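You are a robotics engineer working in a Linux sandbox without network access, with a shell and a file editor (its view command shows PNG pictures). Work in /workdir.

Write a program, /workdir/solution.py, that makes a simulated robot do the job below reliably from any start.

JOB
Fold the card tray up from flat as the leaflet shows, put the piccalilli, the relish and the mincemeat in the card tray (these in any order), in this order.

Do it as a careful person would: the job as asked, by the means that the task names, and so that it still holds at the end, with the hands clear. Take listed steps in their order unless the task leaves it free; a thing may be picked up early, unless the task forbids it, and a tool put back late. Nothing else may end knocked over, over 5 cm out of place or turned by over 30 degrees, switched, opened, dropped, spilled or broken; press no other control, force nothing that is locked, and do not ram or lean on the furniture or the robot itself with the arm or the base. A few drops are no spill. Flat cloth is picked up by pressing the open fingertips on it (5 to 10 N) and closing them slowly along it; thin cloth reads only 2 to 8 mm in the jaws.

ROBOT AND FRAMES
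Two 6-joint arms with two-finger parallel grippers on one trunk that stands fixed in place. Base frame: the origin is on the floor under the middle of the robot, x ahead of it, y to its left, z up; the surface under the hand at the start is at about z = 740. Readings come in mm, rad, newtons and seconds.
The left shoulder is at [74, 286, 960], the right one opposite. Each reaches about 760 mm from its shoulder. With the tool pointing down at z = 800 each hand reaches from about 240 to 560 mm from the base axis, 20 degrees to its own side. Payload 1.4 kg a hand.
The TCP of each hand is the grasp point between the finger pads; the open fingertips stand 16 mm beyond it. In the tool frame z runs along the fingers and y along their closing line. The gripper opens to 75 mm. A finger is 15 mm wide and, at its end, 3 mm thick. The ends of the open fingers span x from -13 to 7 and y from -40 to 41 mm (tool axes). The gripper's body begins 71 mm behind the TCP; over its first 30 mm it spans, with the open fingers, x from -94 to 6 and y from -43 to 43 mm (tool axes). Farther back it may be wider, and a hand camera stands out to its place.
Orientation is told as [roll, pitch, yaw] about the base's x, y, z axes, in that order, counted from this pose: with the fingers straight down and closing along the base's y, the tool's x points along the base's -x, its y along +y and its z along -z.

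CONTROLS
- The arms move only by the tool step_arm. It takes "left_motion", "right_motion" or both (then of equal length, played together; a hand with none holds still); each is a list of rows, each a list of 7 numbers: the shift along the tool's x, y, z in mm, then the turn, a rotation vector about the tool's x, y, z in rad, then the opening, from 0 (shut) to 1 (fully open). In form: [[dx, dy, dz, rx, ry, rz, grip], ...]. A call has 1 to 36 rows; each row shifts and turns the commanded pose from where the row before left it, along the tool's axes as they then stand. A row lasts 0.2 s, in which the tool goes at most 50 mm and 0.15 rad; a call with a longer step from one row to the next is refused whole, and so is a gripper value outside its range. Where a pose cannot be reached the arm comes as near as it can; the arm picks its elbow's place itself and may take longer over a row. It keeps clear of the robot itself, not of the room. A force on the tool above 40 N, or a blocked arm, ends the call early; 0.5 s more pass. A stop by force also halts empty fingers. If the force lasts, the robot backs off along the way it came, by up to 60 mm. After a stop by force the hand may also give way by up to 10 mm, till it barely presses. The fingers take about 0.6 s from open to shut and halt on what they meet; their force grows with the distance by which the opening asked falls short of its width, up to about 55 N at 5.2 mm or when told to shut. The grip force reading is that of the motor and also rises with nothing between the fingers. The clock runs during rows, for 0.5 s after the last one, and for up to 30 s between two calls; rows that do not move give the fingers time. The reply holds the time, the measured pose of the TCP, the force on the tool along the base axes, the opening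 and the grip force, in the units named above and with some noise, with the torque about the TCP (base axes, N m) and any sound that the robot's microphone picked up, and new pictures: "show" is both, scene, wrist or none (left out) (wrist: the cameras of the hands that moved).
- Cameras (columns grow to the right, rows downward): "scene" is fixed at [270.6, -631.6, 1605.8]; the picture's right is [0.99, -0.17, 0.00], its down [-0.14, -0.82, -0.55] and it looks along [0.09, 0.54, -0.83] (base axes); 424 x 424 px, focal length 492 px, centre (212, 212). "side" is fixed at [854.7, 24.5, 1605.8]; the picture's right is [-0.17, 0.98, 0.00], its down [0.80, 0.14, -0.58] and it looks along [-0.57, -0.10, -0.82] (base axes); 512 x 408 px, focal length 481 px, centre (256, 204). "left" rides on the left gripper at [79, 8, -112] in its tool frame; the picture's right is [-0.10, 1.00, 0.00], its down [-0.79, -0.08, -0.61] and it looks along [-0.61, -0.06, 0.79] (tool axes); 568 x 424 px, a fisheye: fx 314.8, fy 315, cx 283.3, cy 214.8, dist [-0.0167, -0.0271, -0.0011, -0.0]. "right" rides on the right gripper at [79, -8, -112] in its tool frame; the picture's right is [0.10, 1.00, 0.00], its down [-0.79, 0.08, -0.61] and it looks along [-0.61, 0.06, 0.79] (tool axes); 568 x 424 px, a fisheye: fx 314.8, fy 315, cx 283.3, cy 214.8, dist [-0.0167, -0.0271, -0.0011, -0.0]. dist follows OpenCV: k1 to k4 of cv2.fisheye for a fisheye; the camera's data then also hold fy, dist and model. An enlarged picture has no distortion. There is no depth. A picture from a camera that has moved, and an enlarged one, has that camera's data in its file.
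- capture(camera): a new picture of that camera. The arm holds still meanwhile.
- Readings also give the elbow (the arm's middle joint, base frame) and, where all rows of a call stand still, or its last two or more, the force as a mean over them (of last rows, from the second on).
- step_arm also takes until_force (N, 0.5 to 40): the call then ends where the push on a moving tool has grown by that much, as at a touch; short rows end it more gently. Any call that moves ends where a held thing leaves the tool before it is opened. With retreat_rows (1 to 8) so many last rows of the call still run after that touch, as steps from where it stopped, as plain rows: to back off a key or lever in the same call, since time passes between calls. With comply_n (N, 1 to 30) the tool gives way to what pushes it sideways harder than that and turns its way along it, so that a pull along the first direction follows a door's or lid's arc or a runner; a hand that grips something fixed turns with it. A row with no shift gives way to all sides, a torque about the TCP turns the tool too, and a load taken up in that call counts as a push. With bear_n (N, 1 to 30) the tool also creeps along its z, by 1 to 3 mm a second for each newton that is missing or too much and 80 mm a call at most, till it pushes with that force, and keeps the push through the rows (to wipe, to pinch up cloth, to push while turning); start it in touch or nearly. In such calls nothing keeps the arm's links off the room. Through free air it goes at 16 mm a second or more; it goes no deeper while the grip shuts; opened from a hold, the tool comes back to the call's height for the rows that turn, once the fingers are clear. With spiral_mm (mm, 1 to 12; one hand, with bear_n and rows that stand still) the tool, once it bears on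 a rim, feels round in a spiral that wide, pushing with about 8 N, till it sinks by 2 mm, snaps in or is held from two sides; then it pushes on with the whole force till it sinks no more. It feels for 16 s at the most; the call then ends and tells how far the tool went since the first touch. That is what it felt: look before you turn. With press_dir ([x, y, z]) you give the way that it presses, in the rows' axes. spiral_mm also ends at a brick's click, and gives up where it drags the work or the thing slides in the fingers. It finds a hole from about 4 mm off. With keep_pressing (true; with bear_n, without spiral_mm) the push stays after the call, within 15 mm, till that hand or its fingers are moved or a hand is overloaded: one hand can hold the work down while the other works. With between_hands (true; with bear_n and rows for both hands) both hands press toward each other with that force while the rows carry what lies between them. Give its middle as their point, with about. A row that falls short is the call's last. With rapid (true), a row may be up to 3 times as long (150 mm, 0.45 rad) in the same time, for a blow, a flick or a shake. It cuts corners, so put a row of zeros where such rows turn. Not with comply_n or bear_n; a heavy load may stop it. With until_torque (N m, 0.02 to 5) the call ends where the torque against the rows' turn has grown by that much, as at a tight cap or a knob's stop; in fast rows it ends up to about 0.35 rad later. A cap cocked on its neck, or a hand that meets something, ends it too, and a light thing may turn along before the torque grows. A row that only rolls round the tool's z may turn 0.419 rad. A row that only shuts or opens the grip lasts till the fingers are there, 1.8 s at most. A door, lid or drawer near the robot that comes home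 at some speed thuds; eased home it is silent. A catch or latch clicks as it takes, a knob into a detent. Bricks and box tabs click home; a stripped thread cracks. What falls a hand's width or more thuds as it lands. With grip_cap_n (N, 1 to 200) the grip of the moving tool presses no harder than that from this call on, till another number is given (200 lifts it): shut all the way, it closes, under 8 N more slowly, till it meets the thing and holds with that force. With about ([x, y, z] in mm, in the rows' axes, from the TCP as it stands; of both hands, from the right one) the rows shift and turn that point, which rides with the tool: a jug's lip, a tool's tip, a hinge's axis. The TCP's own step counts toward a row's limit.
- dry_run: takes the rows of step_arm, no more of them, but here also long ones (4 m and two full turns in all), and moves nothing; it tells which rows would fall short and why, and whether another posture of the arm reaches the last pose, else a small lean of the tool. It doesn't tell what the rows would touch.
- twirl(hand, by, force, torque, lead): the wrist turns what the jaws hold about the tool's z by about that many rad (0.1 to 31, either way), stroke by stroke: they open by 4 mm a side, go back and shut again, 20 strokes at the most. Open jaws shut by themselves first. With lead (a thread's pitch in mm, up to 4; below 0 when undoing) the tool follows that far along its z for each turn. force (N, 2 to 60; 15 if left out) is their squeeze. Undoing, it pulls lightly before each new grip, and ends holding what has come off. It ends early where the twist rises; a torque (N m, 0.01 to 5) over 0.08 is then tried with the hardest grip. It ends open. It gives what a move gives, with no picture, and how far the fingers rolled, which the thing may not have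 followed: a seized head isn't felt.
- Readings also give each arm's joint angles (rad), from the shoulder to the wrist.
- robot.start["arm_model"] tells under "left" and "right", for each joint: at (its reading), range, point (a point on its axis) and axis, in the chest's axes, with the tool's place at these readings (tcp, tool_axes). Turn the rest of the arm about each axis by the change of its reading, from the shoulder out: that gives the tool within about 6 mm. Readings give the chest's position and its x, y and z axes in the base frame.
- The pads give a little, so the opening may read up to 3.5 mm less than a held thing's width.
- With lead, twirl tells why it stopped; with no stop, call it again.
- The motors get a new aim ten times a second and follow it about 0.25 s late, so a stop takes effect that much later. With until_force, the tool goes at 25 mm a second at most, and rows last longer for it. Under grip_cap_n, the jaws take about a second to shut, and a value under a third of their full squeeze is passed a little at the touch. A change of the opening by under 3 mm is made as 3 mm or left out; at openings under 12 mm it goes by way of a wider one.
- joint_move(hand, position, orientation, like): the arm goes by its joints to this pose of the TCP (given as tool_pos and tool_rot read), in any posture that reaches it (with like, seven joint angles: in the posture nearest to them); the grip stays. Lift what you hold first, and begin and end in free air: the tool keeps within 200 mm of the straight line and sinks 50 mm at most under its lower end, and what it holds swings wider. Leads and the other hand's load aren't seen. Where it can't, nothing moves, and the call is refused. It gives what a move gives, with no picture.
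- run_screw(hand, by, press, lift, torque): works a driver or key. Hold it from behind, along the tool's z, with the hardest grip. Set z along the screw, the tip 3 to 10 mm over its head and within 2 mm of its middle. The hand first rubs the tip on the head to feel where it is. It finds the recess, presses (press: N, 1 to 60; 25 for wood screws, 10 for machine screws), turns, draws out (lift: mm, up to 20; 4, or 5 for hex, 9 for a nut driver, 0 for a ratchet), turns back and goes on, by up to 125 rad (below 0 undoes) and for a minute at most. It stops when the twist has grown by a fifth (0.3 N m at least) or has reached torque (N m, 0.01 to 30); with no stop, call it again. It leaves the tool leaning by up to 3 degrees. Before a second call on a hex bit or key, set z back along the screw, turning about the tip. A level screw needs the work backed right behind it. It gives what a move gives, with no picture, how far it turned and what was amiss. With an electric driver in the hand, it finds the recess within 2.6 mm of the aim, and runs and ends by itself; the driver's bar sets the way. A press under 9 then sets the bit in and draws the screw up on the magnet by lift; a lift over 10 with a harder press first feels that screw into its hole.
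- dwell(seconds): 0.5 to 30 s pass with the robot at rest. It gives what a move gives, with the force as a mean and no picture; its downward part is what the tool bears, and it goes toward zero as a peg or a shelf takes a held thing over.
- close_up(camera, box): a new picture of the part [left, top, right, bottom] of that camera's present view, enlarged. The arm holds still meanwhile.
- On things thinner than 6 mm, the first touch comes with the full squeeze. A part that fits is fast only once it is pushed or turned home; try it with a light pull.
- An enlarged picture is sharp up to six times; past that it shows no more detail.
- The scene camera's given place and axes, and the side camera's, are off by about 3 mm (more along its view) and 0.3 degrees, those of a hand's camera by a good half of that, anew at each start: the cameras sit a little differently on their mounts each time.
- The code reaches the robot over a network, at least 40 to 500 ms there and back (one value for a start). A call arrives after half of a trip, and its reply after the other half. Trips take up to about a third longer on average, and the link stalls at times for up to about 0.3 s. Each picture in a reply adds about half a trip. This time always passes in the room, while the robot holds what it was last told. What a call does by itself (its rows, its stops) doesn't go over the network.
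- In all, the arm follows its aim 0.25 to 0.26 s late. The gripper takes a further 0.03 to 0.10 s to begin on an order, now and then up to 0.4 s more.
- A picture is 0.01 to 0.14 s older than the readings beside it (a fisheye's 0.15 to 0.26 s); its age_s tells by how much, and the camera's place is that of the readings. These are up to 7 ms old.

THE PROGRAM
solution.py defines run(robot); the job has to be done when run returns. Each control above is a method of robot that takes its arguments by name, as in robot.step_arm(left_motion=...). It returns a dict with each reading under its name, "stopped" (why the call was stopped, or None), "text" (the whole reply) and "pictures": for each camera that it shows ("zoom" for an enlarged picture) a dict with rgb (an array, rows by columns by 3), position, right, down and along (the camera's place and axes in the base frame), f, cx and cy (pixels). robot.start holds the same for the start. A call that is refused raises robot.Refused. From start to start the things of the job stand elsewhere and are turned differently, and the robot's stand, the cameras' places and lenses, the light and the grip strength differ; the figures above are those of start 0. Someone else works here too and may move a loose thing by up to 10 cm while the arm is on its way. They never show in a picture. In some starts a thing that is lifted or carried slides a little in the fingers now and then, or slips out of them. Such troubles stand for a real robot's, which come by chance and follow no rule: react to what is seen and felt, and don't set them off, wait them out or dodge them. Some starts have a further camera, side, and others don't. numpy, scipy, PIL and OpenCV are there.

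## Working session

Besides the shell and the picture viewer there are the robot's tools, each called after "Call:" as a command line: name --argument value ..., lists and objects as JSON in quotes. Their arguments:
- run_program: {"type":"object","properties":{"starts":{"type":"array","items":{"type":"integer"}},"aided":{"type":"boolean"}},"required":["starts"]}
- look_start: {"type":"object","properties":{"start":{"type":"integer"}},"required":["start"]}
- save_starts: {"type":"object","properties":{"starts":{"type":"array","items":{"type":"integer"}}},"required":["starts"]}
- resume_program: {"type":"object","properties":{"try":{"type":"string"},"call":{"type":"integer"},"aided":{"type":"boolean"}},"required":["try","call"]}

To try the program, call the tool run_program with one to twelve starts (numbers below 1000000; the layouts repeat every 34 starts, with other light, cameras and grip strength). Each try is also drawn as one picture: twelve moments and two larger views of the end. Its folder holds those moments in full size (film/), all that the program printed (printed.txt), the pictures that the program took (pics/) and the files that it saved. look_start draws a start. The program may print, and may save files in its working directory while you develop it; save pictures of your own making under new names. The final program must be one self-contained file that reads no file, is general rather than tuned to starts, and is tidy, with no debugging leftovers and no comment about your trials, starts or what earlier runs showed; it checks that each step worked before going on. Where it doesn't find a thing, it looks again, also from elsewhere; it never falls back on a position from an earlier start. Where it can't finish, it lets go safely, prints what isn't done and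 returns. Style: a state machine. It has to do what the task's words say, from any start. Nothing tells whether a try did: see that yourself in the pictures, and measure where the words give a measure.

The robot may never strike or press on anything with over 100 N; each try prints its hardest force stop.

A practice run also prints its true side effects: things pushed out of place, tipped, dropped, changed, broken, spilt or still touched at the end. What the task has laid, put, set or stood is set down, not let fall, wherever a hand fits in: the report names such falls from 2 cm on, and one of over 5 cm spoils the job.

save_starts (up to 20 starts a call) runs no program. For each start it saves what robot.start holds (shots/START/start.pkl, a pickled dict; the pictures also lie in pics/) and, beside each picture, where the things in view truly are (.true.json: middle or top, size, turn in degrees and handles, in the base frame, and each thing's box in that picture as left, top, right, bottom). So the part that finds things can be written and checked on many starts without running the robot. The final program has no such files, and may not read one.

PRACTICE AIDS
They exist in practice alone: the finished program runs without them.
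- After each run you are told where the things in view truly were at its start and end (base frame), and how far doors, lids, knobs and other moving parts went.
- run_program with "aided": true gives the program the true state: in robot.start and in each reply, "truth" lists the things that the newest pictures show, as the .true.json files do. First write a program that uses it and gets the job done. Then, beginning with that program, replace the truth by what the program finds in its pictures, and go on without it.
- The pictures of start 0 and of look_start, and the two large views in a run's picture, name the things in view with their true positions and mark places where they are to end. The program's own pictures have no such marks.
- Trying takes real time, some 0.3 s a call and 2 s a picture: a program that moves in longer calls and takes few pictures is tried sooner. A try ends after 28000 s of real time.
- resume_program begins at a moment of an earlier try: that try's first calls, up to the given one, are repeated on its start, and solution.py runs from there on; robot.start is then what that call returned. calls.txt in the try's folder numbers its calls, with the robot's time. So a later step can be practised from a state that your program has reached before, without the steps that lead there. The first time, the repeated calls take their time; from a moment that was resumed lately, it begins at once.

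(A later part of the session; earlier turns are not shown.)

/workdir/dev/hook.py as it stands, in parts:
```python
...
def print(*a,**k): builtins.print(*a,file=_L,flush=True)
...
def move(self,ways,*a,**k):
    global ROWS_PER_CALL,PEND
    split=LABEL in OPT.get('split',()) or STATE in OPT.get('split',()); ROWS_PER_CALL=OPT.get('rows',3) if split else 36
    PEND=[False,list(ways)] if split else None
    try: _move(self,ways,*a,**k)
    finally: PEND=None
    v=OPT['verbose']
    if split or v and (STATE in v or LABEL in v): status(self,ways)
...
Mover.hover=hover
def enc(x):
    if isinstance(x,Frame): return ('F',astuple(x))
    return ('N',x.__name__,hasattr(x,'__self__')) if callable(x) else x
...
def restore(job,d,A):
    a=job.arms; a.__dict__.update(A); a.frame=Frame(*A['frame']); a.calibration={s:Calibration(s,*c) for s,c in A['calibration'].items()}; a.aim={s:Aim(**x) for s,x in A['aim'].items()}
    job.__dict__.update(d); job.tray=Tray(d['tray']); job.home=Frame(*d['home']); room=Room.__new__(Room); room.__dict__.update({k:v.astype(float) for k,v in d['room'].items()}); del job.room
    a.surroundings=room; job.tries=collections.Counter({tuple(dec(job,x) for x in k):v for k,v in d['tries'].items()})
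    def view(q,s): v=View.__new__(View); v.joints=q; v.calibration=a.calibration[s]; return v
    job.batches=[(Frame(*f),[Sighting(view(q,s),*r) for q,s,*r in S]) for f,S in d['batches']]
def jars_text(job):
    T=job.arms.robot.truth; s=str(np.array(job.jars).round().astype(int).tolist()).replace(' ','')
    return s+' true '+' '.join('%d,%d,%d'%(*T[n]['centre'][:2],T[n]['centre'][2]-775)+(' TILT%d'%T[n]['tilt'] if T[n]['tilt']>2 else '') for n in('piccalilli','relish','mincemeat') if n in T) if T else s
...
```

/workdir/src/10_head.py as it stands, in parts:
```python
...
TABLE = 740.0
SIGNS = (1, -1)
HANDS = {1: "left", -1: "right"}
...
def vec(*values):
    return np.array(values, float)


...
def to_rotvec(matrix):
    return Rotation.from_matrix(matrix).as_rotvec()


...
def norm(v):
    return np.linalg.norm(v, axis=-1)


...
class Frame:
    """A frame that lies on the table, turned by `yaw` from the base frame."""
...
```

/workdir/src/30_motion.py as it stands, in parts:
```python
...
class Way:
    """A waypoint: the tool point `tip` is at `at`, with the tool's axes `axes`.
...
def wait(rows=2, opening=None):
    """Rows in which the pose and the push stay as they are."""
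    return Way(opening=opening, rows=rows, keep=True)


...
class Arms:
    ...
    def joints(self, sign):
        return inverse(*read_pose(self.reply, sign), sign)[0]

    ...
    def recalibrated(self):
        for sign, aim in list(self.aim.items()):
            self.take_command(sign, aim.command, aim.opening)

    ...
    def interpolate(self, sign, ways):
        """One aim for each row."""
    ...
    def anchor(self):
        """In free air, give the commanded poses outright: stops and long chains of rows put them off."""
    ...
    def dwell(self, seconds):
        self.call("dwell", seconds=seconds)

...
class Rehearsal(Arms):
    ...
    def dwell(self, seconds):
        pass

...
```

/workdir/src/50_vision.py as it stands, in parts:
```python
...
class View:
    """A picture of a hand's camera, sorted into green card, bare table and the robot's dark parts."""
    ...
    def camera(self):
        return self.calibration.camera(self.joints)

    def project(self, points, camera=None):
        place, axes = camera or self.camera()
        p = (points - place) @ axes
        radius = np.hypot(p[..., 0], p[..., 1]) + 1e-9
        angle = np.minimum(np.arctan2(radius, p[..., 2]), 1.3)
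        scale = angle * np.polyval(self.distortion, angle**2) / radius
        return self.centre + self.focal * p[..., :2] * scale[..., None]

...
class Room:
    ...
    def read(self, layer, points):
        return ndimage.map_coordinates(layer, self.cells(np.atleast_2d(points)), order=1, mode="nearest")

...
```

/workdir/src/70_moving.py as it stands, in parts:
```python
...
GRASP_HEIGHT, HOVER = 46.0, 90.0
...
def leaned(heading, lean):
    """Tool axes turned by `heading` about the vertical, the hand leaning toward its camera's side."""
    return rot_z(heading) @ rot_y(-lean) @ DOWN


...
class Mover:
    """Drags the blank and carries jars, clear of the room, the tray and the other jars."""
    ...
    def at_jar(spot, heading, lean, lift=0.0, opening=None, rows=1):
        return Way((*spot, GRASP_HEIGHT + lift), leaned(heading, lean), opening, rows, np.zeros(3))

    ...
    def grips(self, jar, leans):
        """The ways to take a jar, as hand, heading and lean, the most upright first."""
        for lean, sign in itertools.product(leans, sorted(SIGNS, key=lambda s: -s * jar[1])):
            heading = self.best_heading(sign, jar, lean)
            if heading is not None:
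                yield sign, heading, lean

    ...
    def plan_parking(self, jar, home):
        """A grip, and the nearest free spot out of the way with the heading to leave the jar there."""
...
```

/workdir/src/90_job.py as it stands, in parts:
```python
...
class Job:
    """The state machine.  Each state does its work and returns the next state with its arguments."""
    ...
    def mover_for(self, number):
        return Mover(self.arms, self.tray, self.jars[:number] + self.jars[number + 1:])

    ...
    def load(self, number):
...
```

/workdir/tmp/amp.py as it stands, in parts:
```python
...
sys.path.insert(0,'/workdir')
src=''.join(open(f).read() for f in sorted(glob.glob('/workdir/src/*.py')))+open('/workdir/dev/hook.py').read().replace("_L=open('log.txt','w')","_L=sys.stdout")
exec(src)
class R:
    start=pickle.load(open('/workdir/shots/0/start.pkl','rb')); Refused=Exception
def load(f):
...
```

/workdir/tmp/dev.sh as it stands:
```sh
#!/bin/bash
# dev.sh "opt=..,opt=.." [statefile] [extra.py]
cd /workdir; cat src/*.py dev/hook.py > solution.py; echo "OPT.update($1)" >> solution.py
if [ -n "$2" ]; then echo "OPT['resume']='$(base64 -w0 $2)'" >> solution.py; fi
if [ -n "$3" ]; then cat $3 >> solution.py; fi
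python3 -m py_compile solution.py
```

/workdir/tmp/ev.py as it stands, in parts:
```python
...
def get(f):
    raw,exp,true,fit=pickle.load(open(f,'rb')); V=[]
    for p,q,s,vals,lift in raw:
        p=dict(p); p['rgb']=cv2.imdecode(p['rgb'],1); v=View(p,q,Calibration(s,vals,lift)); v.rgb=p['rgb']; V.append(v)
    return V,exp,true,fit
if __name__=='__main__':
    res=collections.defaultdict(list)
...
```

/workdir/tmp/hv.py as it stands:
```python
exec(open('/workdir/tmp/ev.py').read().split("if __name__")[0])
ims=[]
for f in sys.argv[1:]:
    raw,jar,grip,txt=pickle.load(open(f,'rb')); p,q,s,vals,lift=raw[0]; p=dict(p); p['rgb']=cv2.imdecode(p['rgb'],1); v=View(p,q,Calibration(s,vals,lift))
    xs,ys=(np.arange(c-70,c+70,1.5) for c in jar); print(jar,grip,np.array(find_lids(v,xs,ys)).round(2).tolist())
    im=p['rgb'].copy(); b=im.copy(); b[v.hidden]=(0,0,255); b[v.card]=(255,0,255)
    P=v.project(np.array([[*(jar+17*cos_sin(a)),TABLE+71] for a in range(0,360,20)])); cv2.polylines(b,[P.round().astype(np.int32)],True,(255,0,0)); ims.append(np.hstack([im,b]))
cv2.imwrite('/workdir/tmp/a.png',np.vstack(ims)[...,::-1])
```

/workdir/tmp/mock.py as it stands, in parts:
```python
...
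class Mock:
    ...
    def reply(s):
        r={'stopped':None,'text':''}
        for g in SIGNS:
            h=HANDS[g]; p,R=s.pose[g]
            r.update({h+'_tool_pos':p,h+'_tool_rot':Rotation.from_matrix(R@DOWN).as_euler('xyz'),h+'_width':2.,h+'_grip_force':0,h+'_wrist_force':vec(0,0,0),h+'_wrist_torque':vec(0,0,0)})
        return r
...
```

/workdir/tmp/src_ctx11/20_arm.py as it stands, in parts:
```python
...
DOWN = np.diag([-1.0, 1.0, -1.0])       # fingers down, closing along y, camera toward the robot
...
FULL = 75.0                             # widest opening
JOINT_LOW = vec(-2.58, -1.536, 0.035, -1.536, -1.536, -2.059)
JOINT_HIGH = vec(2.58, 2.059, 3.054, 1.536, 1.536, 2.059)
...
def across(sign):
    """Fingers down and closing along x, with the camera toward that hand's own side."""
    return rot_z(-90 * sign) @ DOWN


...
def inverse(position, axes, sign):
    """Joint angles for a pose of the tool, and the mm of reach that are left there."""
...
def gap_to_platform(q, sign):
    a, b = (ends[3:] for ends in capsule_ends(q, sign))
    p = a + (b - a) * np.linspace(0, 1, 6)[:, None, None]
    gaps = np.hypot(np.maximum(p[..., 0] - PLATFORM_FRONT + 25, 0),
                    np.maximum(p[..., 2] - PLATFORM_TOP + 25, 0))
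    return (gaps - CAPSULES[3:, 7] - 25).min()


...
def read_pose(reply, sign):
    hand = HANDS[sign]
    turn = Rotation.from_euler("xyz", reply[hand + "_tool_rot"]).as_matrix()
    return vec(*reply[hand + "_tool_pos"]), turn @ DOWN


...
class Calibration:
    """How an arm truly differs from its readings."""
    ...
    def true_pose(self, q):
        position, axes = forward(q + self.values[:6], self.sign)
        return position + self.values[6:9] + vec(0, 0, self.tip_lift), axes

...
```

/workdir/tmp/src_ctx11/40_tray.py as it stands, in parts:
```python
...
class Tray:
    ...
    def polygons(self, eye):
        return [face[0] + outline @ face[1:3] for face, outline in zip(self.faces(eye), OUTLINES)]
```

```bash
cd /workdir; f(){ sed -n "/$2/,\$p" runs/098_start$1/log.txt | sed 's/ W .*| err/ err/; s/ tilt 0//' | grep -v "^   true" | cut -c1-170; }; for s in 23 25 28 31; do echo == $s; f $s "press_end -1"; done; echo == 32; head -12 runs/098_start32/log.txt | cut -c1-150
```

```text
== 23
@354 t867 press_end -1
@367 t891 load 0
   jars [[366,-76],[315,-420],[286,486]] true 288,485,0 368,-75,3 324,-402,0
@390 t933 load 1
   hover [ 315. -420.] (-1, 45, 0) saw [ 321.6 -401.5]
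   jars [[366,-76],[377,-16],[286,486]] true 288,485,0 368,-75,3 379,-16,3
@413 t976 load 2
   #417 step_arm stopped in row 6 (left hand): the force on the tool passed its limit at 50 N (the readings are from after the 
load: stopped in row 6 (left hand): the force on the tool passed its limit at 50 N (the readings are from after the stop); the commanded pose is now the measured one
@417 t986 recover
   jars [[366,-75],[377,-15],[284,489]] true 231,451,0 368,-75,3 379,-16,3
@428 t1002 seek_jars
   jars [[379,-13],[368,-71],[230,453]] true 231,451,0 368,-75,3 379,-16,3
   jars [[376,-15],[365,-75],[230,453]] true 231,451,0 368,-75,3 379,-16,3
@453 t1038 load 2
   jars [[377,-15],[366,-75],[389,50]] true 391,48,3 368,-75,3 379,-16,3
@476 t1082 finish
Done: the tray is folded and holds the three jars.
end #477 t1086 clicks 0
== 25
@337 t876 press_end -1
@350 t902 load 1
   jars [[405,-435],[379,-77],[465,405]] true 463,403,0 400,-436,0 374,-77,3
@372 t945 load 0
load: the tray has been moved
@378 t963 recover
@397 t998 seek_jars
   jars [[365,12],[407,-438],[466,408]] true 463,403,0 399,-437,0 358,10,3
   jars [[362,12],[407,-438],[466,408]] true 463,403,0 399,-437,0 358,10,3
@422 t1039 load 2
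   jars [[363,12],[407,-438],[386,130]] true 382,126,3 399,-437,0 358,10,3
@445 t1085 load 1
   jars [[363,11],[375,70],[386,129]] true 382,126,3 371,68,3 358,10,3
@467 t1130 finish
Done: the tray is folded and holds the three jars.
end #468 t1134 clicks 0
== 28
@343 t794 press_end -1
@356 t816 load 1
   jars [[345,420],[373,-77],[525,-420]] true 353,418,0 379,-73,3 530,-418,0
@378 t852 load 2
   jars [[345,420],[373,-76],[387,-17]] true 353,418,0 379,-73,3 393,-14,3
@400 t891 load 0
load: the hand did not get the jar by its body
@404 t901 recover
   jars [[345,419],[373,-75],[388,-17]] true 426,396,0 379,-73,3 393,-14,3
@415 t916 seek_jars
   jars [[374,-74],[390,-16],[420,398]] true 426,396,0 379,-73,3 393,-14,3
   jars [[373,-76],[387,-18],[420,398]] true 426,396,0 379,-73,3 393,-14,3
@440 t947 load 2
   jars [[373,-76],[388,-17],[401,47]] true 406,48,3 379,-73,3 393,-14,3
@463 t986 finish
Done: the tray is folded and holds the three jars.
end #464 t989 clicks 0
== 31
@351 t920 press_end -1
@364 t947 load 1
   hover [ 540. -285.] (-1, 45, 0) saw None
@367 t954 seek_jars
   jars [[486,382],[534,-287],[392,421]] true 496,385,0 548,-282,0 402,422,0
@392 t993 load 1
   hover [ 534.3 -287.3] (-1, 45, 0) saw [ 567.9 -274.7]
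@395 t1000 seek_jars
   jars [[535,-287],[486,382],[392,421]] true 496,385,0 548,-282,0 402,422,0
@420 t1039 load 0
   hover [ 534.6 -287.1] (-1, 45, 0) saw [ 550.6 -281. ]
   #425 step_arm stopped in row 11 (right hand): the held thing left the tool; the commanded pose is now the measured one
load: stopped in row 11 (right hand): the held thing left the tool; the commanded pose is now the measured one
@425 t1054 recover
@436 t1071 seek_jars
   jars [[486,382],[502,-197],[392,422]] true 496,385,0 515,-193,0 402,422,0
@461 t1112 load 1
   jars [[486,382],[373,-77],[392,422]] true 496,385,0 386,-72,3 402,422,0
@484 t1156 load 0
   jars [[394,46],[373,-76],[392,422]] true 406,48,3 386,-72,3 402,422,0
@507 t1203 load 2
load: the hand did not get the jar by its body
@511 t1215 recover
   jars [[394,45],[372,-77],[390,421]] true 406,48,3 386,-72,3 312,421,0
@522 t1233 seek_jars
   jars [[395,45],[375,-74],[301,420]] true 406,48,3 386,-72,3 312,421,0
   jars [[393,45],[372,-77],[301,420]] true 406,48,3 386,-72,3 312,421,0
@547 t1274 load 2
   jars [[394,46],[373,-76],[383,-14]] true 406,48,3 386,-72,3 396,-10,3
@569 t1319 finish
Done: the tray is folded and holds the three jars.
end #570 t1323 clicks 0
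== 32
@0 t0 survey
   blank 467,-15,-3.4 W 0 home (392, -10, -11) jars [[431,291],[541,-267],[574,-428]] true 434,292,0 545,-265,0 580,-426,0
@17 t22 park 1
   hover [ 540.9 -266.6] (-1, 45, 0) saw [ 568.1 -257. ]
@20 t38 seek_jars
   jars [[431,292],[542,-267],[575,-430]] true 434,292,0 545,-265,0 580,-426,0
   true 471,-13,-3.0 W -0 -0 E 0 -0 -0 0 L 0 -0 -0 R 0 -0 -0 | err [-5.  -2.2 -0.5] {} 0.96 tilt 0
@45 t74 park 1
@55 t98 park 0
   true 471,-13,-3.0 W -0 -0 E 0 -0 -0 0 L 0 -0 -0 R 0 -0 -0 | err [-5.  -1.7 -0.5] {11: 8} 0.96 tilt 0
@73 t132 drag
   true 402,-8,-9.0 W -0 0 E 0 0 0 0 L 0 -0 -0 R 0 -0 -0 | err [-5.  -1.3 -0.1] {11: 7} 0.96 tilt 0
```

```bash
cd /workdir; cat > tmp/hv2.py <<'E'
exec(open('/workdir/tmp/ev.py').read().split("if __name__")[0])
for f in sorted(glob.glob('/workdir/runs/098*/hover*.pkl')):
    raw,jar,grip,txt=pickle.load(open(f,'rb')); p,q,s,vals,lift=raw[0]; c=Calibration(s).camera(q)
    d=norm(c[0]-np.array(p['position'])); a=np.degrees(np.arccos(min(1,c[1][:,2]@np.array(p['along']))))
    if d>4.5 or a>1 or grip[1]==45 and s<0: print(f[14:],grip,jar,'dpos %.1f dang %.1f'%(d,a),np.degrees(q).round(),p.get('age_s'))
print(list(p))
E
python3 tmp/hv2.py; sed -n '367,371p' runs/098_start24/calls.txt; python3 tmp/hv.py runs/098_start24/hover370.pkl
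```

```text
098_start18/hover040.pkl (-1, 45, 0) [ 357.5 -162. ] dpos 1.7 dang 0.2 [ 26.  27.  96.  60.  -1. -19.] 0.247
098_start18/hover400.pkl (-1, 45, 0) [ 330. -420.] dpos 1.7 dang 0.0 [-17.  17. 110.  57.  -1. -61.] 0.254
098_start19/hover020.pkl (-1, 45, 0) [ 278.7 -184.4] dpos 1.6 dang 0.0 [ 31.   7. 122.  49.   3. -14.] 0.198
098_start22/hover020.pkl (-1, 45, 0) [ 402.1 -345.7] dpos 1.5 dang 0.0 [ -1.  27.  95.  59.   2. -48.] 0.246
098_start22/hover413.pkl (-1, 45, 0) [ 405. -435.] dpos 1.6 dang 0.0 [-15.  30.  90.  61.   2. -61.] 0.239
098_start23/hover020.pkl (-1, 45, 0) [ 315.  -172.6] dpos 2.0 dang 0.1 [ 30.  15. 112.  50.   1. -17.] 0.234
098_start23/hover029.pkl (-1, 45, 0) [ 309.9 -270.8] dpos 2.1 dang 0.5 [ 13.   7. 122.  49.   1. -35.] 0.245
098_start23/hover393.pkl (-1, 45, 0) [ 315. -420.] dpos 2.0 dang 0.0 [-17.   9. 119.  50.   1. -65.] 0.235
098_start24/hover038.pkl (-1, 45, 0) [ 334.8 -368.6] dpos 2.5 dang 0.5 [ -8.  10. 117.  49.   1. -56.] 0.256
098_start24/hover370.pkl (-1, 45, 0) [ 540. -390.] dpos 2.1 dang 0.0 [ -7.  62.  34.  76.   1. -56.] 0.242
098_start24/hover398.pkl (-1, 45, 0) [ 538.6 -388.9] dpos 2.3 dang 0.3 [ -7.  62.  33.  76.   0. -56.] 0.254
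098_start24/hover426.pkl (-1, 45, 0) [ 538.9 -389. ] dpos 2.7 dang 0.3 [ -7.  61.  35.  77.   0. -55.] 0.253
098_start24/hover454.pkl (-1, 45, 0) [ 538.8 -388.9] dpos 2.4 dang 0.0 [ -7.  61.  35.  76.   0. -55.] 0.25
098_start25/hover375.pkl (-1, 45, 0) [ 405. -435.] dpos 1.6 dang 0.4 [-15.  30.  90.  62.   2. -57.] 0.228
098_start25/hover448.pkl (-1, 45, 12) [ 406.7 -438. ] dpos 1.7 dang 0.0 [-20.  25.  96.  56.  -9. -61.] 0.234
098_start27/hover030.pkl (-1, 45, 0) [ 392.9 -365.4] dpos 1.2 dang 0.8 [ -5.  22. 102.  54.   2. -54.] 0.191
098_start27/hover337.pkl (-1, 45, 0) [ 534.8 -311.5] dpos 1.0 dang 0.5 [  3.  57.  43.  78.   2. -46.] 0.203
098_start27/hover359.pkl (-1, 45, 0) [ 390. -465.] dpos 0.7 dang 0.8 [-20.  25.  97.  56.   2. -69.] 0.222
098_start31/hover030.pkl (-1, 45, 0) [ 456.6 -144.1] dpos 1.7 dang 0.6 [ 23.  45.  65.  65.  -3. -20.] 0.233
098_start31/hover367.pkl (-1, 45, 0) [ 540. -285.] dpos 4.3 dang 0.7 [  4.  62.  33.  75.  -3. -39.] 0.246
098_start31/hover395.pkl (-1, 45, 0) [ 534.3 -287.3] dpos 1.9 dang 0.0 [  4.  60.  37.  76.  -3. -39.] 0.251
098_start31/hover423.pkl (-1, 45, 0) [ 534.6 -287.1] dpos 1.9 dang 0.4 [  4.  58.  41.  75.  -3. -39.] 0.249
098_start31/hover464.pkl (-1, 45, 0) [ 501.6 -197.2] dpos 1.9 dang 0.7 [ 15.  53.  51.  70.  -3. -28.] 0.252
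098_start32/hover020.pkl (-1, 45, 0) [ 540.9 -266.6] dpos 1.3 dang 0.0 [  7.  63.  31.  78.   1. -39.] 0.162
098_start32/hover381.pkl (-1, 45, 0) [ 540. -330.] dpos 1.4 dang 0.5 [  0.  61.  36.  79.   0. -47.] 0.165
098_start32/hover426.pkl (-1, 45, 24) [ 574.6 -429.8] dpos 0.8 dang 0.0 [-17.  56.  43.  64. -21. -62.] 0.187
['position', 'right', 'down', 'along', 'f', 'cx', 'cy', 'fy', 'dist', 'model', 'age_s', 'rgb']
367 837.4 s capture
368 840.6 s step_arm
369 843.6 s step_arm
370 843.6 s capture
371 847.9 s step_arm
[ 540. -390.] (-1, 45, 0) [[585.57, -379.69, 0.37]]
```

View /workdir/tmp/a.png

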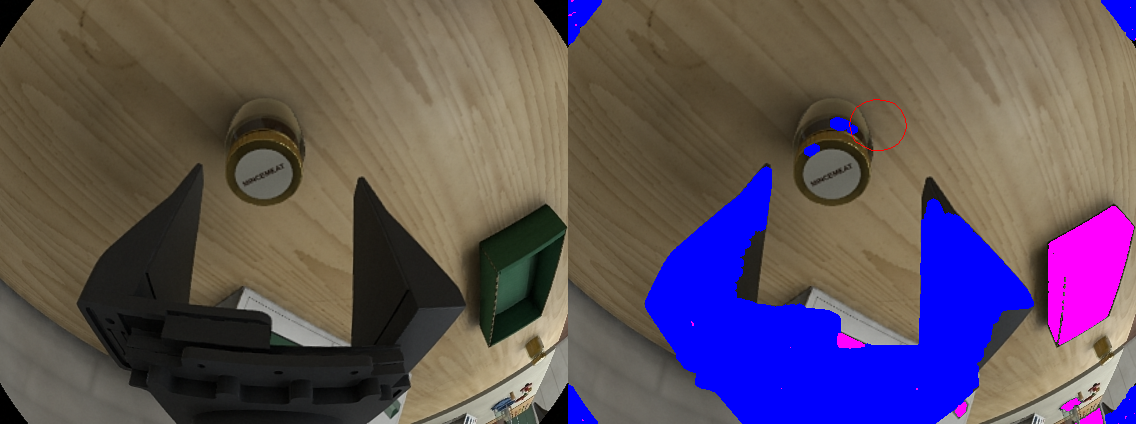

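```bash
cd /workdir; cat > tmp/hv3.py <<'E'
exec(open('/workdir/tmp/ev.py').read().split("if __name__")[0])
for f in ['098_start24/hover370','098_start24/hover398','098_start24/hover426','098_start24/hover454','098_start31/hover367','098_start31/hover395','098_start31/hover423','098_start32/hover020','098_start32/hover381','098_start27/hover337']:
    raw,jar,grip,txt=pickle.load(open('/workdir/runs/'+f+'.pkl','rb')); p,q,s,vals,lift=raw[0]; C=Calibration(s,vals,lift)
    qc,spare=C.joints(vec(*jar,TABLE+GRASP_HEIGHT+HOVER),leaned(*grip[1:]))
    P,R=C.true_pose(q); print(f,'cmd',np.degrees(qc).round(),'read',np.degrees(q).round(),'spare %.0f'%spare,(P-vec(*jar,TABLE+136)).round(1), (np.array(p['position'])-Calibration(s).camera(q)[0]).round(1))
raw,jar,grip,txt=pickle.load(open('/workdir/runs/098_start24/hover370.pkl','rb')); p,q,s,vals,lift=raw[0]; p=dict(p); p['rgb']=cv2.imdecode(p['rgb'],1); v=View(p,q,Calibration(s,vals,lift))
T=Tray(pickle.load(open('/workdir/runs/098_start24/look367.pkl','rb'))[3]); im=p['rgb'].copy()
for poly in T.polygons(v.camera()[0]): cv2.polylines(im,[v.project(poly).round().astype(np.int32)],True,(255,0,0))
cv2.imwrite('/workdir/tmp/a.png',im[...,::-1])
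E
python3 tmp/hv3.py
```

```text
098_start24/hover370 cmd [ -7.  62.  33.  80.   0. -55.] read [ -7.  62.  34.  76.   1. -56.] spare 8 [15.4 -2.5 -2.1] [-0.8  1.9  0.1]
098_start24/hover398 cmd [ -7.  61.  35.  79.   0. -55.] read [ -7.  62.  33.  76.   0. -56.] spare 9 [20.1 -3.6  0.5] [-0.7  2.1 -0.6]
098_start24/hover426 cmd [ -7.  62.  34.  80.   0. -55.] read [ -7.  61.  35.  77.   0. -55.] spare 9 [ 9.6 -0.1 -2. ] [-0.9  2.5  0.6]
098_start24/hover454 cmd [ -7.  62.  34.  80.   0. -55.] read [ -7.  61.  35.  76.   0. -55.] spare 9 [13.8 -2.3 -0.8] [-0.9  2.2  0.5]
098_start31/hover367 cmd [  4.  63.  31.  80.  -3. -38.] read [  4.  62.  33.  75.  -3. -39.] spare 6 [19.5  0.5  1.5] [ 2.6 -1.5 -3.1]
098_start31/hover395 cmd [  4.  60.  38.  77.  -3. -39.] read [  4.  60.  37.  76.  -3. -39.] spare 12 [ 6.5  0.2 -1.2] [-0.2 -1.8  0.6]
098_start31/hover423 cmd [  4.  60.  38.  77.  -3. -39.] read [  4.  58.  41.  75.  -3. -39.] spare 12 [-2.9 -0.4 -1.6] [ 0.1 -1.9  0.5]
098_start32/hover020 cmd [  7.  63.  32.  81.   0. -39.] read [  7.  63.  31.  78.   1. -39.] spare 6 [15.2  0.7 -2.2] [1.2 0.3 0.5]
098_start32/hover381 cmd [  0.  61.  36.  79.  -0. -46.] read [  0.  61.  36.  79.   0. -47.] spare 10 [ 3.4 -0.7 -0.7] [1.3 0.3 0.3]
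098_start27/hover337 cmd [  3.  57.  43.  79.   2. -46.] read [  3.  57.  43.  78.   2. -46.] spare 17 [ 0.5 -0.   0.9] [ 1.  -0.1  0.3]
```

View /workdir/tmp/a.png

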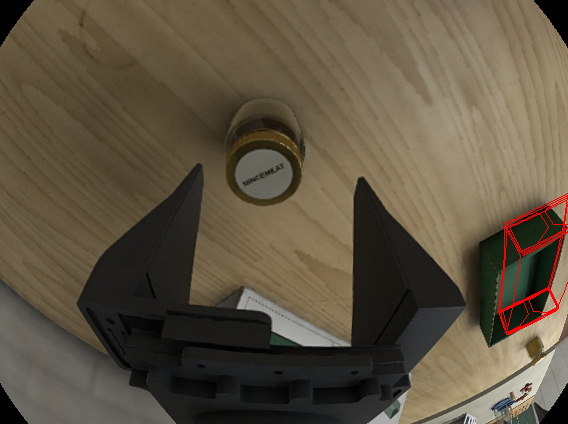

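```bash
cd /workdir; cat > dev/x21.py <<'E'
def probe(self):
    a=self.arms; a.frame=Frame(); s=-1
    def show(t): print(t,(read_pose(a.reply,s)[0]-a.aim[s].command[0]).round(1),np.degrees(a.joints(s)-inverse(*a.aim[s].command,s)[0]).round(1),'t %.1f'%a.reply['t'])
    for rows in (1,16,24):
        a.move({s:[Way((350,-230,160),DOWN,FULL),wait(3)]}); a.anchor()
        w=Mover.at_jar((540,-390),45,0,HOVER,FULL,rows); print('rows',len(a.interpolate(s,[w])),'elbow steps',np.degrees(np.diff([inverse(*x.command,s)[0][2] for x in a.interpolate(s,[w])]))[-5:].round(), 't %.1f'%a.reply['t'])
        a.move({s:[w,wait(1)]}); show('end')
        r=a.robot.capture(camera='right'); print([k for k in r if 'right' in k][:2],r.get('t'))
        for k in range(3): a.dwell(.5); show('dwell')
    return None
Job.survey=probe
E
tmp/dev.sh "" "" dev/x21.py; cat > tmp/g9.py <<'E'
exec(open('/workdir/tmp/ev.py').read().split("if __name__")[0])
h=open('/workdir/dev/hook.py').read(); exec(h[h.index('def enc('):h.index('def jars_text')])
class R: start=pickle.load(open('/workdir/shots/0/start.pkl','rb'))
def load(f):
    n,name,a,d,A=pickle.loads(zlib.decompress(open(f,'rb').read())); job=Job(R); restore(job,d,A); return job,name,a
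if __name__=='__main__':
    job,name,a=load('/workdir/runs/098_start19/state067.pkl'); m=job.mover_for(a[0]); jar=job.jars[a[0]]; print(jar,list(m.grips(jar,(0,12,24,36,48)))); grip,spot,there=m.plan_parking(jar,job.home); print(grip,spot,there)
    A=job.arms; s=grip[0]; A.frame=job.home; A.aim[s]=A.interpolate(s,[Way((0,s*220,160))])[-1]; A.frame=Frame()
    for i,x in enumerate(A.interpolate(s,[m.at_jar(jar,grip[1],grip[2],HOVER,FULL),m.at_jar(jar,grip[1],grip[2],0,FULL)])):
        q=inverse(*x.command,s)[0]; print(i+1,x.command[0].round(),np.degrees(q).round(),round(gap_to_platform(q,s)))
E
python3 tmp/g9.py; grep "#69" runs/098_start19/log.txt
```

```text
[ 203.9 -247.3] [(-1, 30, 0), (1, -120, 36), (1, -120, 48)]
(-1, 30, 0) [ 240. -480.] 45
1 [ 311. -297.  909.] [ 12.  -1. 122.  57.   3. -65.] 145
2 [ 298. -291.  905.] [ 13.  -2. 124.  56.   3. -58.] 130
3 [ 285. -285.  900.] [ 14.  -4. 127.  55.   3. -51.] 115
4 [ 272. -280.  895.] [ 16.  -5. 129.  54.   3. -44.] 99
5 [ 258. -274.  890.] [ 17.  -7. 132.  53.   3. -37.] 84
6 [ 245. -268.  885.] [ 19.  -8. 134.  52.   3. -29.] 69
7 [ 232. -263.  880.] [ 20. -10. 137.  51.   3. -22.] 54
8 [ 218. -257.  875.] [ 22. -12. 139.  50.   3. -15.] 39
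9 [ 205. -251.  870.] [ 24. -13. 142.  49.   3.  -7.] 25
10 [ 206. -251.  840.] [ 24.  -9. 146.  41.   3.  -7.] 20
11 [ 206. -251.  810.] [ 24.  -3. 150.  31.   3.  -7.] 20
12 [ 207. -251.  780.] [ 24.   4. 153.  21.   3.  -7.] 18
   #69 step_arm  right hand out of reach, approached as far as the arm can: row 9 (row 9: the arm would meet the robot's body; 
```

Call:
run_program --starts '[24]' --aided true

```text
start 24: the program ran to its end; ended at 125 s after 103 calls; force stops 0; side effects: none; picture: runs/099_start24/film.png
truly, at the start (base frame, mm): card tray middle [491.0, -94.0, 741.0], turned -84.0 degrees; piccalilli middle [312.0, 157.0, 775.0], turned -109.0 degrees; card tray inside top [495.0, -94.0, 743.0], turned -84.0 degrees; relish middle [342.0, -372.0, 775.0], turned 16.0 degrees; mincemeat middle [574.0, -359.0, 775.0], turned -147.0 degrees; card tray right front ear middle [427.0, -236.0, 741.0], turned to 0.0 degrees (shut 90.0, open 0.0); card tray right inner wall middle [512.0, -285.0, 741.0], turned to -0.0 degrees (shut 90.0, open 0.0); card tray right wall top middle [509.0, -258.0, 741.0], turned to -0.0 degrees (shut 90.0, open 0.0); card tray left front ear middle [398.0, 31.0, 741.0], turned to -0.0 degrees (shut 90.0, open 0.0); card tray right outer wall middle [506.0, -231.0, 741.0], turned to 0.0 degrees (shut 90.0, open 0.0); card tray front wall middle [411.0, -103.0, 741.0], turned to -0.0 degrees (shut 90.0, open 0.0); card tray left wall top middle [473.0, 70.0, 741.0], turned to -0.0 degrees (shut 90.0, open 0.0); card tray left outer wall middle [476.0, 43.0, 741.0], turned to 0.0 degrees (shut 90.0, open 0.0); card tray left inner wall middle [470.0, 96.0, 741.0], turned to -0.0 degrees (shut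 90.0, open 0.0); card tray right back ear middle [584.0, -219.0, 741.0], turned to -0.0 degrees (shut 90.0, open 0.0); card tray left back ear middle [555.0, 48.0, 741.0], turned to 0.0 degrees (shut 90.0, open 0.0)
truly, at the end (base frame, mm): card tray middle [491.0, -94.0, 741.0], turned -84.0 degrees; piccalilli middle [312.0, 157.0, 775.0], turned -109.0 degrees; card tray inside top [495.0, -94.0, 743.0], turned -84.0 degrees; relish middle [342.0, -372.0, 775.0], turned 16.0 degrees; mincemeat middle [574.0, -359.0, 775.0], turned -147.0 degrees; card tray right front ear middle [427.0, -236.0, 741.0], turned to 0.0 degrees (shut 90.0, open 0.0); card tray front wall middle [411.0, -103.0, 741.0], turned to -0.0 degrees (shut 90.0, open 0.0); card tray right outer wall middle [506.0, -231.0, 741.0], turned to 0.0 degrees (shut 90.0, open 0.0); card tray right wall top middle [509.0, -258.0, 741.0], turned to -0.0 degrees (shut 90.0, open 0.0); card tray right inner wall middle [512.0, -285.0, 741.0], turned to -0.0 degrees (shut 90.0, open 0.0); card tray left front ear middle [398.0, 31.0, 741.0], turned to -0.0 degrees (shut 90.0, open 0.0); card tray right back ear middle [584.0, -219.0, 741.0], turned to -0.0 degrees (shut 90.0, open 0.0); card tray left wall top middle [473.0, 70.0, 741.0], turned to -0.0 degrees (shut 90.0, open 0.0); card tray back wall middle [571.0, -85.0, 741.0], turned to -0.0 degrees (shut 90.0, open 0.0); card tray left outer wall middle [476.0, 43.0, 741.0], turned to 0.0 degrees (shut 90.0, open 0.0); card tray left inner wall middle [470.0, 96.0, 741.0], turned to -0.0 degrees (shut 90.0, open 0.0)
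truly, parts that move: card tray right front ear turns from 90 (shut) to 0 (open) degrees: 0 at the start, 0 to 0 on the way, 0 at the end; card tray right inner wall turns from 90 (shut) to 0 (open) degrees: -0 at the start, -0 to -0 on the way, -0 at the end; card tray right wall top turns from 90 (shut) to 0 (open) degrees: -0 at the start, -0 to -0 on the way, -0 at the end; card tray left front ear turns from 90 (shut) to 0 (open) degrees: -0 at the start, -0 to -0 on the way, -0 at the end; card tray right outer wall turns from 90 (shut) to 0 (open) degrees: 0 at the start, 0 to 0 on the way, 0 at the end; card tray front wall turns from 90 (shut) to 0 (open) degrees: -0 at the start, -0 to -0 on the way, -0 at the end; card tray left wall top turns from 90 (shut) to 0 (open) degrees: -0 at the start, -0 to -0 on the way, -0 at the end; card tray left outer wall turns from 90 (shut) to 0 (open) degrees: 0 at the start, 0 to 0 on the way, 0 at the end
```

```bash
cd /workdir; cat runs/099*/log.txt
```

```text
probe: a pose is out of the right arm's reach
@3 t4 recover
probe: a pose is out of the right arm's reach
@8 t10 recover
probe: a pose is out of the right arm's reach
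@13 t16 recover
probe: a pose is out of the right arm's reach
@18 t22 recover
probe: a pose is out of the right arm's reach
@23 t28 recover
probe: a pose is out of the right arm's reach
@28 t34 recover
probe: a pose is out of the right arm's reach
@33 t40 recover
probe: a pose is out of the right arm's reach
@38 t46 recover
probe: a pose is out of the right arm's reach
@43 t52 recover
probe: a pose is out of the right arm's reach
@48 t58 recover
probe: a pose is out of the right arm's reach
@53 t64 recover
probe: a pose is out of the right arm's reach
@58 t70 recover
probe: a pose is out of the right arm's reach
@63 t76 recover
probe: a pose is out of the right arm's reach
@68 t82 recover
probe: a pose is out of the right arm's reach
@73 t88 recover
probe: a pose is out of the right arm's reach
@78 t94 recover
probe: a pose is out of the right arm's reach
@83 t100 recover
probe: a pose is out of the right arm's reach
@88 t106 recover
probe: a pose is out of the right arm's reach
@93 t112 recover
probe: a pose is out of the right arm's reach
@98 t119 recover
probe: a pose is out of the right arm's reach
Not done: the blank was not found; 3 of the jars are not in the tray
end #103 t125 clicks 0
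```

```bash
cd /workdir; python3 - > dev/cal24.py <<'E'
exec(open('/workdir/tmp/g9.py').read().split("if __name__")[0])
job,_,_=load('/workdir/runs/098_start24/state367.pkl'); print('CAL=',{s:(c.values.tolist(),float(c.tip_lift)) for s,c in job.arms.calibration.items()})
E
cat dev/cal24.py > dev/x21.py; cat >> dev/x21.py <<'E'
def probe(self):
    a=self.arms; a.frame=Frame(); s=-1
    a.calibration={k:Calibration(k,np.array(v),l) for k,(v,l) in CAL.items()}; a.recalibrated()
    def show(t): print(t,(read_pose(a.reply,s)[0]-a.aim[s].command[0]).round(1),np.degrees(a.joints(s)-inverse(*a.aim[s].command,s)[0]).round(1),'t %.1f'%a.reply['t'])
    for rows in (1,16,24):
        a.move({s:[Way((350,-230,160),DOWN,FULL),wait(3)]}); a.anchor()
        w=Mover.at_jar((540,-390),45,0,HOVER,FULL,rows); print('rows',len(a.interpolate(s,[w])),'elbow steps',np.degrees(np.diff([inverse(*x.command,s)[0][2] for x in a.interpolate(s,[w])]))[-5:].round(), 't %.1f'%a.reply['t'])
        a.move({s:[w,wait(1)]}); show('end')
        r=a.robot.capture(camera='right'); print([k for k in r if 'right' in k][:2],r.get('t'))
        for k in range(3): a.dwell(.5); show('dwell')
    a.calibration={k:Calibration(k) for k in SIGNS}; a.recalibrated()
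    a.move({k:[Way((380,k*300,170),across(k),FULL),wait(3)] for k in SIGNS}); a.anchor()
    rng=np.random.default_rng(0); out=[]
    while len(out)<260:
        s=int(rng.choice(SIGNS)); P=vec(rng.uniform(170,300),s*rng.uniform(60,520),TABLE+rng.choice([46,136])); R=leaned(s*rng.uniform(-125,60),rng.choice([0,0,12,24]))
        q,spare=inverse(P,R,s)
        if spare<5 or min((q-JOINT_LOW).min(),(JOINT_HIGH-q).min())<0.03 or gap_to_platform(q,s)<0: continue
        p0,R0=a.aim[s].command; mid=P+vec(130,0,0)
        rows=[[*map(float,(mid-p0)@R0),*map(float,to_rotvec(R0.T@R)),1.],[*map(float,(P-mid)@R),0,0,0,1.]]
        t=a.robot.r.dry_run(**{HANDS[s]+'_motion':rows})['text']; out.append((s,P,R,t))
    pickle.dump(out,open('probe2.pkl','wb'))
    return None
Job.survey=probe
E
tmp/dev.sh "no_recover=True" "" dev/x21.py
```

```text
Traceback (most recent call last):
  File "<stdin>", line 1, in <module>
  File "<string>", line 1
    exec(open('/workdir/tmp/ev.py').read().split("
                                                 ^
SyntaxError: unterminated string literal (detected at line 1)
```

Call:
run_program --starts '[24]' --aided true

```text
start 24: the program crashed; ended at 0 s after 0 calls; force stops 0; side effects: none; picture: runs/100_start24/film.png
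truly, at the start (base frame, mm): card tray middle [491.0, -94.0, 741.0], turned -84.0 degrees; piccalilli middle [312.0, 157.0, 775.0], turned -109.0 degrees; card tray inside top [495.0, -94.0, 743.0], turned -84.0 degrees; relish middle [342.0, -372.0, 775.0], turned 16.0 degrees; mincemeat middle [574.0, -359.0, 775.0], turned -147.0 degrees; card tray right front ear middle [427.0, -236.0, 741.0], turned to 0.0 degrees (shut 90.0, open 0.0); card tray right inner wall middle [512.0, -285.0, 741.0], turned to -0.0 degrees (shut 90.0, open 0.0); card tray right wall top middle [509.0, -258.0, 741.0], turned to -0.0 degrees (shut 90.0, open 0.0); card tray left front ear middle [398.0, 31.0, 741.0], turned to -0.0 degrees (shut 90.0, open 0.0); card tray right outer wall middle [506.0, -231.0, 741.0], turned to 0.0 degrees (shut 90.0, open 0.0); card tray front wall middle [411.0, -103.0, 741.0], turned to -0.0 degrees (shut 90.0, open 0.0); card tray left wall top middle [473.0, 70.0, 741.0], turned to -0.0 degrees (shut 90.0, open 0.0); card tray left outer wall middle [476.0, 43.0, 741.0], turned to 0.0 degrees (shut 90.0, open 0.0); card tray left inner wall middle [470.0, 96.0, 741.0], turned to -0.0 degrees (shut 90.0, open 0.0); card tray right back ear middle [584.0, -219.0, 741.0], turned to -0.0 degrees (shut 90.0, open 0.0); card tray left back ear middle [555.0, 48.0, 741.0], turned to 0.0 degrees (shut 90.0, open 0.0)
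truly, at the end (base frame, mm): card tray middle [491.0, -94.0, 741.0], turned -84.0 degrees; piccalilli middle [312.0, 157.0, 775.0], turned -109.0 degrees; card tray inside top [495.0, -94.0, 743.0], turned -84.0 degrees; relish middle [342.0, -372.0, 775.0], turned 16.0 degrees; mincemeat middle [574.0, -359.0, 775.0], turned -147.0 degrees; card tray right front ear middle [427.0, -236.0, 741.0], turned to 0.0 degrees (shut 90.0, open 0.0); card tray right inner wall middle [512.0, -285.0, 741.0], turned to -0.0 degrees (shut 90.0, open 0.0); card tray right wall top middle [509.0, -258.0, 741.0], turned to -0.0 degrees (shut 90.0, open 0.0); card tray left front ear middle [398.0, 31.0, 741.0], turned to -0.0 degrees (shut 90.0, open 0.0); card tray right outer wall middle [506.0, -231.0, 741.0], turned to 0.0 degrees (shut 90.0, open 0.0); card tray front wall middle [411.0, -103.0, 741.0], turned to -0.0 degrees (shut 90.0, open 0.0); card tray left wall top middle [473.0, 70.0, 741.0], turned to -0.0 degrees (shut 90.0, open 0.0); card tray left outer wall middle [476.0, 43.0, 741.0], turned to 0.0 degrees (shut 90.0, open 0.0); card tray left inner wall middle [470.0, 96.0, 741.0], turned to -0.0 degrees (shut 90.0, open 0.0); card tray right back ear middle [584.0, -219.0, 741.0], turned to -0.0 degrees (shut 90.0, open 0.0); card tray left back ear middle [555.0, 48.0, 741.0], turned to 0.0 degrees (shut 90.0, open 0.0)
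truly, parts that move: card tray right front ear turns from 90 (shut) to 0 (open) degrees: 0 at the start, 0 to 0 on the way, 0 at the end; card tray right inner wall turns from 90 (shut) to 0 (open) degrees: -0 at the start, -0 to -0 on the way, -0 at the end; card tray right wall top turns from 90 (shut) to 0 (open) degrees: -0 at the start, -0 to -0 on the way, -0 at the end; card tray left front ear turns from 90 (shut) to 0 (open) degrees: -0 at the start, -0 to -0 on the way, -0 at the end; card tray right outer wall turns from 90 (shut) to 0 (open) degrees: 0 at the start, 0 to 0 on the way, 0 at the end; card tray front wall turns from 90 (shut) to 0 (open) degrees: -0 at the start, -0 to -0 on the way, -0 at the end; card tray left wall top turns from 90 (shut) to 0 (open) degrees: -0 at the start, -0 to -0 on the way, -0 at the end; card tray left outer wall turns from 90 (shut) to 0 (open) degrees: 0 at the start, 0 to 0 on the way, 0 at the end
Traceback (most recent call last):
  File "solution.py", line 2028, in run
    try: JOB.run()
         ~~~~~~~^^
  File "solution.py", line 1619, in run
    state = state[0](*state[1:])
  File "solution.py", line 2035, in probe
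    a.calibration={k:Calibration(k,np.array(v),l) for k,(v,l) in CAL.items()}; a.recalibrated()
                                                                 ^^^
NameError: name 'CAL' is not defined
```

```bash
cd /workdir; cat runs/100*/log.txt; python3 - <<'E'
import pickle,collections,re
o=pickle.load(open('/workdir/runs/100_start24/probe2.pkl','rb'))
for k,v in collections.Counter(re.sub(r'-?\d+\.?\d*','N',t)[:170] for *_,t in o).most_common(): print(v,k)
E
```

```text
Traceback (most recent call last):
  File "solution.py", line 2028, in run
    try: JOB.run()
         ~~~~~~~^^
  File "solution.py", line 1619, in run
    state = state[0](*state[1:])
  File "solution.py", line 2035, in probe
    a.calibration={k:Calibration(k,np.array(v),l) for k,(v,l) in CAL.items()}; a.recalibrated()
                                                                 ^^^
NameError: name 'CAL' is not defined
Traceback (most recent call last):
  File "<stdin>", line 2, in <module>
FileNotFoundError: [Errno 2] No such file or directory: '/workdir/runs/100_start24/probe2.pkl'
```

```bash
cd /workdir; cat > tmp/st.py <<'E'
exec(open('/workdir/tmp/ev.py').read().split("if __na"+"me__")[0])
h=open('/workdir/dev/hook.py').read(); exec(h[h.index('def enc('):h.index('def jars_text')])
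class R: start=pickle.load(open('/workdir/shots/0/start.pkl','rb'))
def load(f):
    n,name,a,d,A=pickle.loads(zlib.decompress(open(f,'rb').read())); job=Job(R); restore(job,d,A); return job,name,a
E
python3 - > dev/cal24.py <<'E'
exec(open('/workdir/tmp/st.py').read())
job,_,_=load('/workdir/runs/098_start24/state367.pkl'); print('CAL=',{s:(c.values.tolist(),float(c.tip_lift)) for s,c in job.arms.calibration.items()})
E
cat dev/cal24.py dev/x21.py > dev/x22.py; wc -c dev/cal24.py; tmp/dev.sh "no_recover=True" "" dev/x22.py; grep -c "^CAL=" solution.py
```

```text
711 dev/cal24.py
1
```

Call:
run_program --starts '[24]' --aided true

```text
start 24: the program ran to its end; ended at 55 s after 287 calls; force stops 0; side effects: none; picture: runs/101_start24/film.png
truly, at the start (base frame, mm): card tray middle [491.0, -94.0, 741.0], turned -84.0 degrees; piccalilli middle [312.0, 157.0, 775.0], turned -109.0 degrees; card tray inside top [495.0, -94.0, 743.0], turned -84.0 degrees; relish middle [342.0, -372.0, 775.0], turned 16.0 degrees; mincemeat middle [574.0, -359.0, 775.0], turned -147.0 degrees; card tray right front ear middle [427.0, -236.0, 741.0], turned to 0.0 degrees (shut 90.0, open 0.0); card tray right inner wall middle [512.0, -285.0, 741.0], turned to -0.0 degrees (shut 90.0, open 0.0); card tray right wall top middle [509.0, -258.0, 741.0], turned to -0.0 degrees (shut 90.0, open 0.0); card tray left front ear middle [398.0, 31.0, 741.0], turned to -0.0 degrees (shut 90.0, open 0.0); card tray right outer wall middle [506.0, -231.0, 741.0], turned to 0.0 degrees (shut 90.0, open 0.0); card tray front wall middle [411.0, -103.0, 741.0], turned to -0.0 degrees (shut 90.0, open 0.0); card tray left wall top middle [473.0, 70.0, 741.0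], turned to -0.0 degrees (shut 90.0, open 0.0); card tray left outer wall middle [476.0, 43.0, 741.0], turned to 0.0 degrees (shut 90.0, open 0.0); card tray left inner wall middle [470.0, 96.0, 741.0], turned to -0.0 degrees (shut 90.0, open 0.0); card tray right back ear middle [584.0, -219.0, 741.0], turned to -0.0 degrees (shut 90.0, open 0.0); card tray left back ear middle [555.0, 48.0, 741.0], turned to 0.0 degrees (shut 90.0, open 0.0)
truly, at the end (base frame, mm): card tray middle [491.0, -94.0, 741.0], turned -84.0 degrees; piccalilli middle [312.0, 157.0, 775.0], turned -109.0 degrees; card tray inside top [495.0, -94.0, 743.0], turned -84.0 degrees; relish middle [342.0, -372.0, 775.0], turned 16.0 degrees; mincemeat middle [574.0, -359.0, 775.0], turned -147.0 degrees; card tray right front ear middle [427.0, -236.0, 741.0], turned to 0.0 degrees (shut 90.0, open 0.0); card tray right inner wall middle [512.0, -285.0, 741.0], turned to -0.0 degrees (shut 90.0, open 0.0); card tray right wall top middle [509.0, -258.0, 741.0], turned to -0.0 degrees (shut 90.0, open 0.0); card tray right outer wall middle [506.0, -231.0, 741.0], turned to 0.0 degrees (shut 90.0, open 0.0); card tray front wall middle [411.0, -103.0, 741.0], turned to -0.0 degrees (shut 90.0, open 0.0); card tray right back ear middle [584.0, -219.0, 741.0], turned to -0.0 degrees (shut 90.0, open 0.0); card tray left inner wall middle [470.0, 96.0, 741.0], turned to -0.0 degrees (shut 90.0, open 0.0); card tray left wall top middle [473.0, 70.0, 741.0], turned to -0.0 degrees (shut 90.0, open 0.0); card tray left front ear middle [398.0, 31.0, 741.0], turned to -0.0 degrees (shut 90.0, open 0.0); card tray left outer wall middle [476.0, 43.0, 741.0], turned to 0.0 degrees (shut 90.0, open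 0.0); card tray back wall middle [571.0, -85.0, 741.0], turned to -0.0 degrees (shut 90.0, open 0.0)
truly, parts that move: card tray right front ear turns from 90 (shut) to 0 (open) degrees: 0 at the start, 0 to 0 on the way, 0 at the end; card tray right inner wall turns from 90 (shut) to 0 (open) degrees: -0 at the start, -0 to -0 on the way, -0 at the end; card tray right wall top turns from 90 (shut) to 0 (open) degrees: -0 at the start, -0 to -0 on the way, -0 at the end; card tray left front ear turns from 90 (shut) to 0 (open) degrees: -0 at the start, -0 to -0 on the way, -0 at the end; card tray right outer wall turns from 90 (shut) to 0 (open) degrees: 0 at the start, 0 to 0 on the way, 0 at the end; card tray front wall turns from 90 (shut) to 0 (open) degrees: -0 at the start, -0 to -0 on the way, -0 at the end; card tray left wall top turns from 90 (shut) to 0 (open) degrees: -0 at the start, -0 to -0 on the way, -0 at the end; card tray left outer wall turns from 90 (shut) to 0 (open) degrees: 0 at the start, 0 to 0 on the way, 0 at the end
```

```bash
cd /workdir; cat runs/101*/log.txt; python3 - <<'E'
import pickle,collections,re
o=pickle.load(open('/workdir/runs/101_start24/probe2.pkl','rb'))
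for k,v in collections.Counter(re.sub(r'-?\d+\.?\d*','N',t)[:170] for *_,t in o).most_common(): print(v,k)
E
```

```text
rows 9 elbow steps [ -6.  -7.  -9. -11. -16.] t 3.5
end [20.7 -0.7  3.7] [ 0.2  1.  -2.7 -3.1  0.1  0.6] t 6.1
[] None
dwell [30.  -2.   1.9] [ 0.2  1.1 -2.4 -5.6  0.1  0.6] t 7.3
dwell [31.1 -2.3  3.3] [ 0.2  1.  -2.4 -5.8  0.   0.5] t 8.3
dwell [31.2 -2.3  3.3] [ 0.2  1.  -2.5 -5.7  0.   0.5] t 9.4
rows 16 elbow steps [ -5.  -5.  -6.  -7. -10.] t 13.9
end [11.5 -1.6  2.7] [-0.1 -1.4  2.  -4.1 -0.1  0.1] t 17.9
[] None
dwell [12.2 -1.8  1.9] [-0.1 -1.   1.5 -3.9 -0.1  0. ] t 19.0
dwell [12.3 -1.8  1.9] [-0.1 -1.   1.4 -3.8 -0.1  0. ] t 20.1
dwell [12.3 -1.8  1.9] [-0.1 -1.   1.4 -3.8 -0.1  0. ] t 21.1
rows 24 elbow steps [-4. -4. -5. -6. -7.] t 25.7
end [12.9 -1.4 -0.6] [ 0.1 -0.8  1.7 -4.3  0.1  0.3] t 31.3
[] None
dwell [14.5 -1.6  1.1] [ 0.1 -0.5  0.8 -4.   0.1  0.3] t 32.4
dwell [14.5 -1.6  1.1] [ 0.1 -0.5  0.8 -4.   0.1  0.3] t 33.5
dwell [14.6 -1.7  1.1] [ 0.  -0.4  0.6 -3.9  0.1  0.3] t 34.5
Not done: the blank was not found; 3 of the jars are not in the tray
end #27 t40 clicks 0
223 every row is in reach
17 right hand would fall short: row N (row N: the arm would meet the robot's body; short by N mm and N rad; no clear posture reaches the last pose from here; it does with th
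10 left hand would fall short: row N (row N: the arm would meet the robot's body; short by N mm and N rad; no clear posture reaches the last pose from here; it does with the
4 left hand would fall short: row N (row N: the arm would meet the robot's body; short by N mm and N rad; another posture of the arm reaches the last pose)
4 right hand would fall short: row N (row N: the arm would meet the robot's body; short by N mm and N rad; another posture of the arm reaches the last pose)
2 right hand would fall short: row N (row N: the arm would meet the robot's body; short by N mm and N rad; no clear posture reaches the last pose from here)
```

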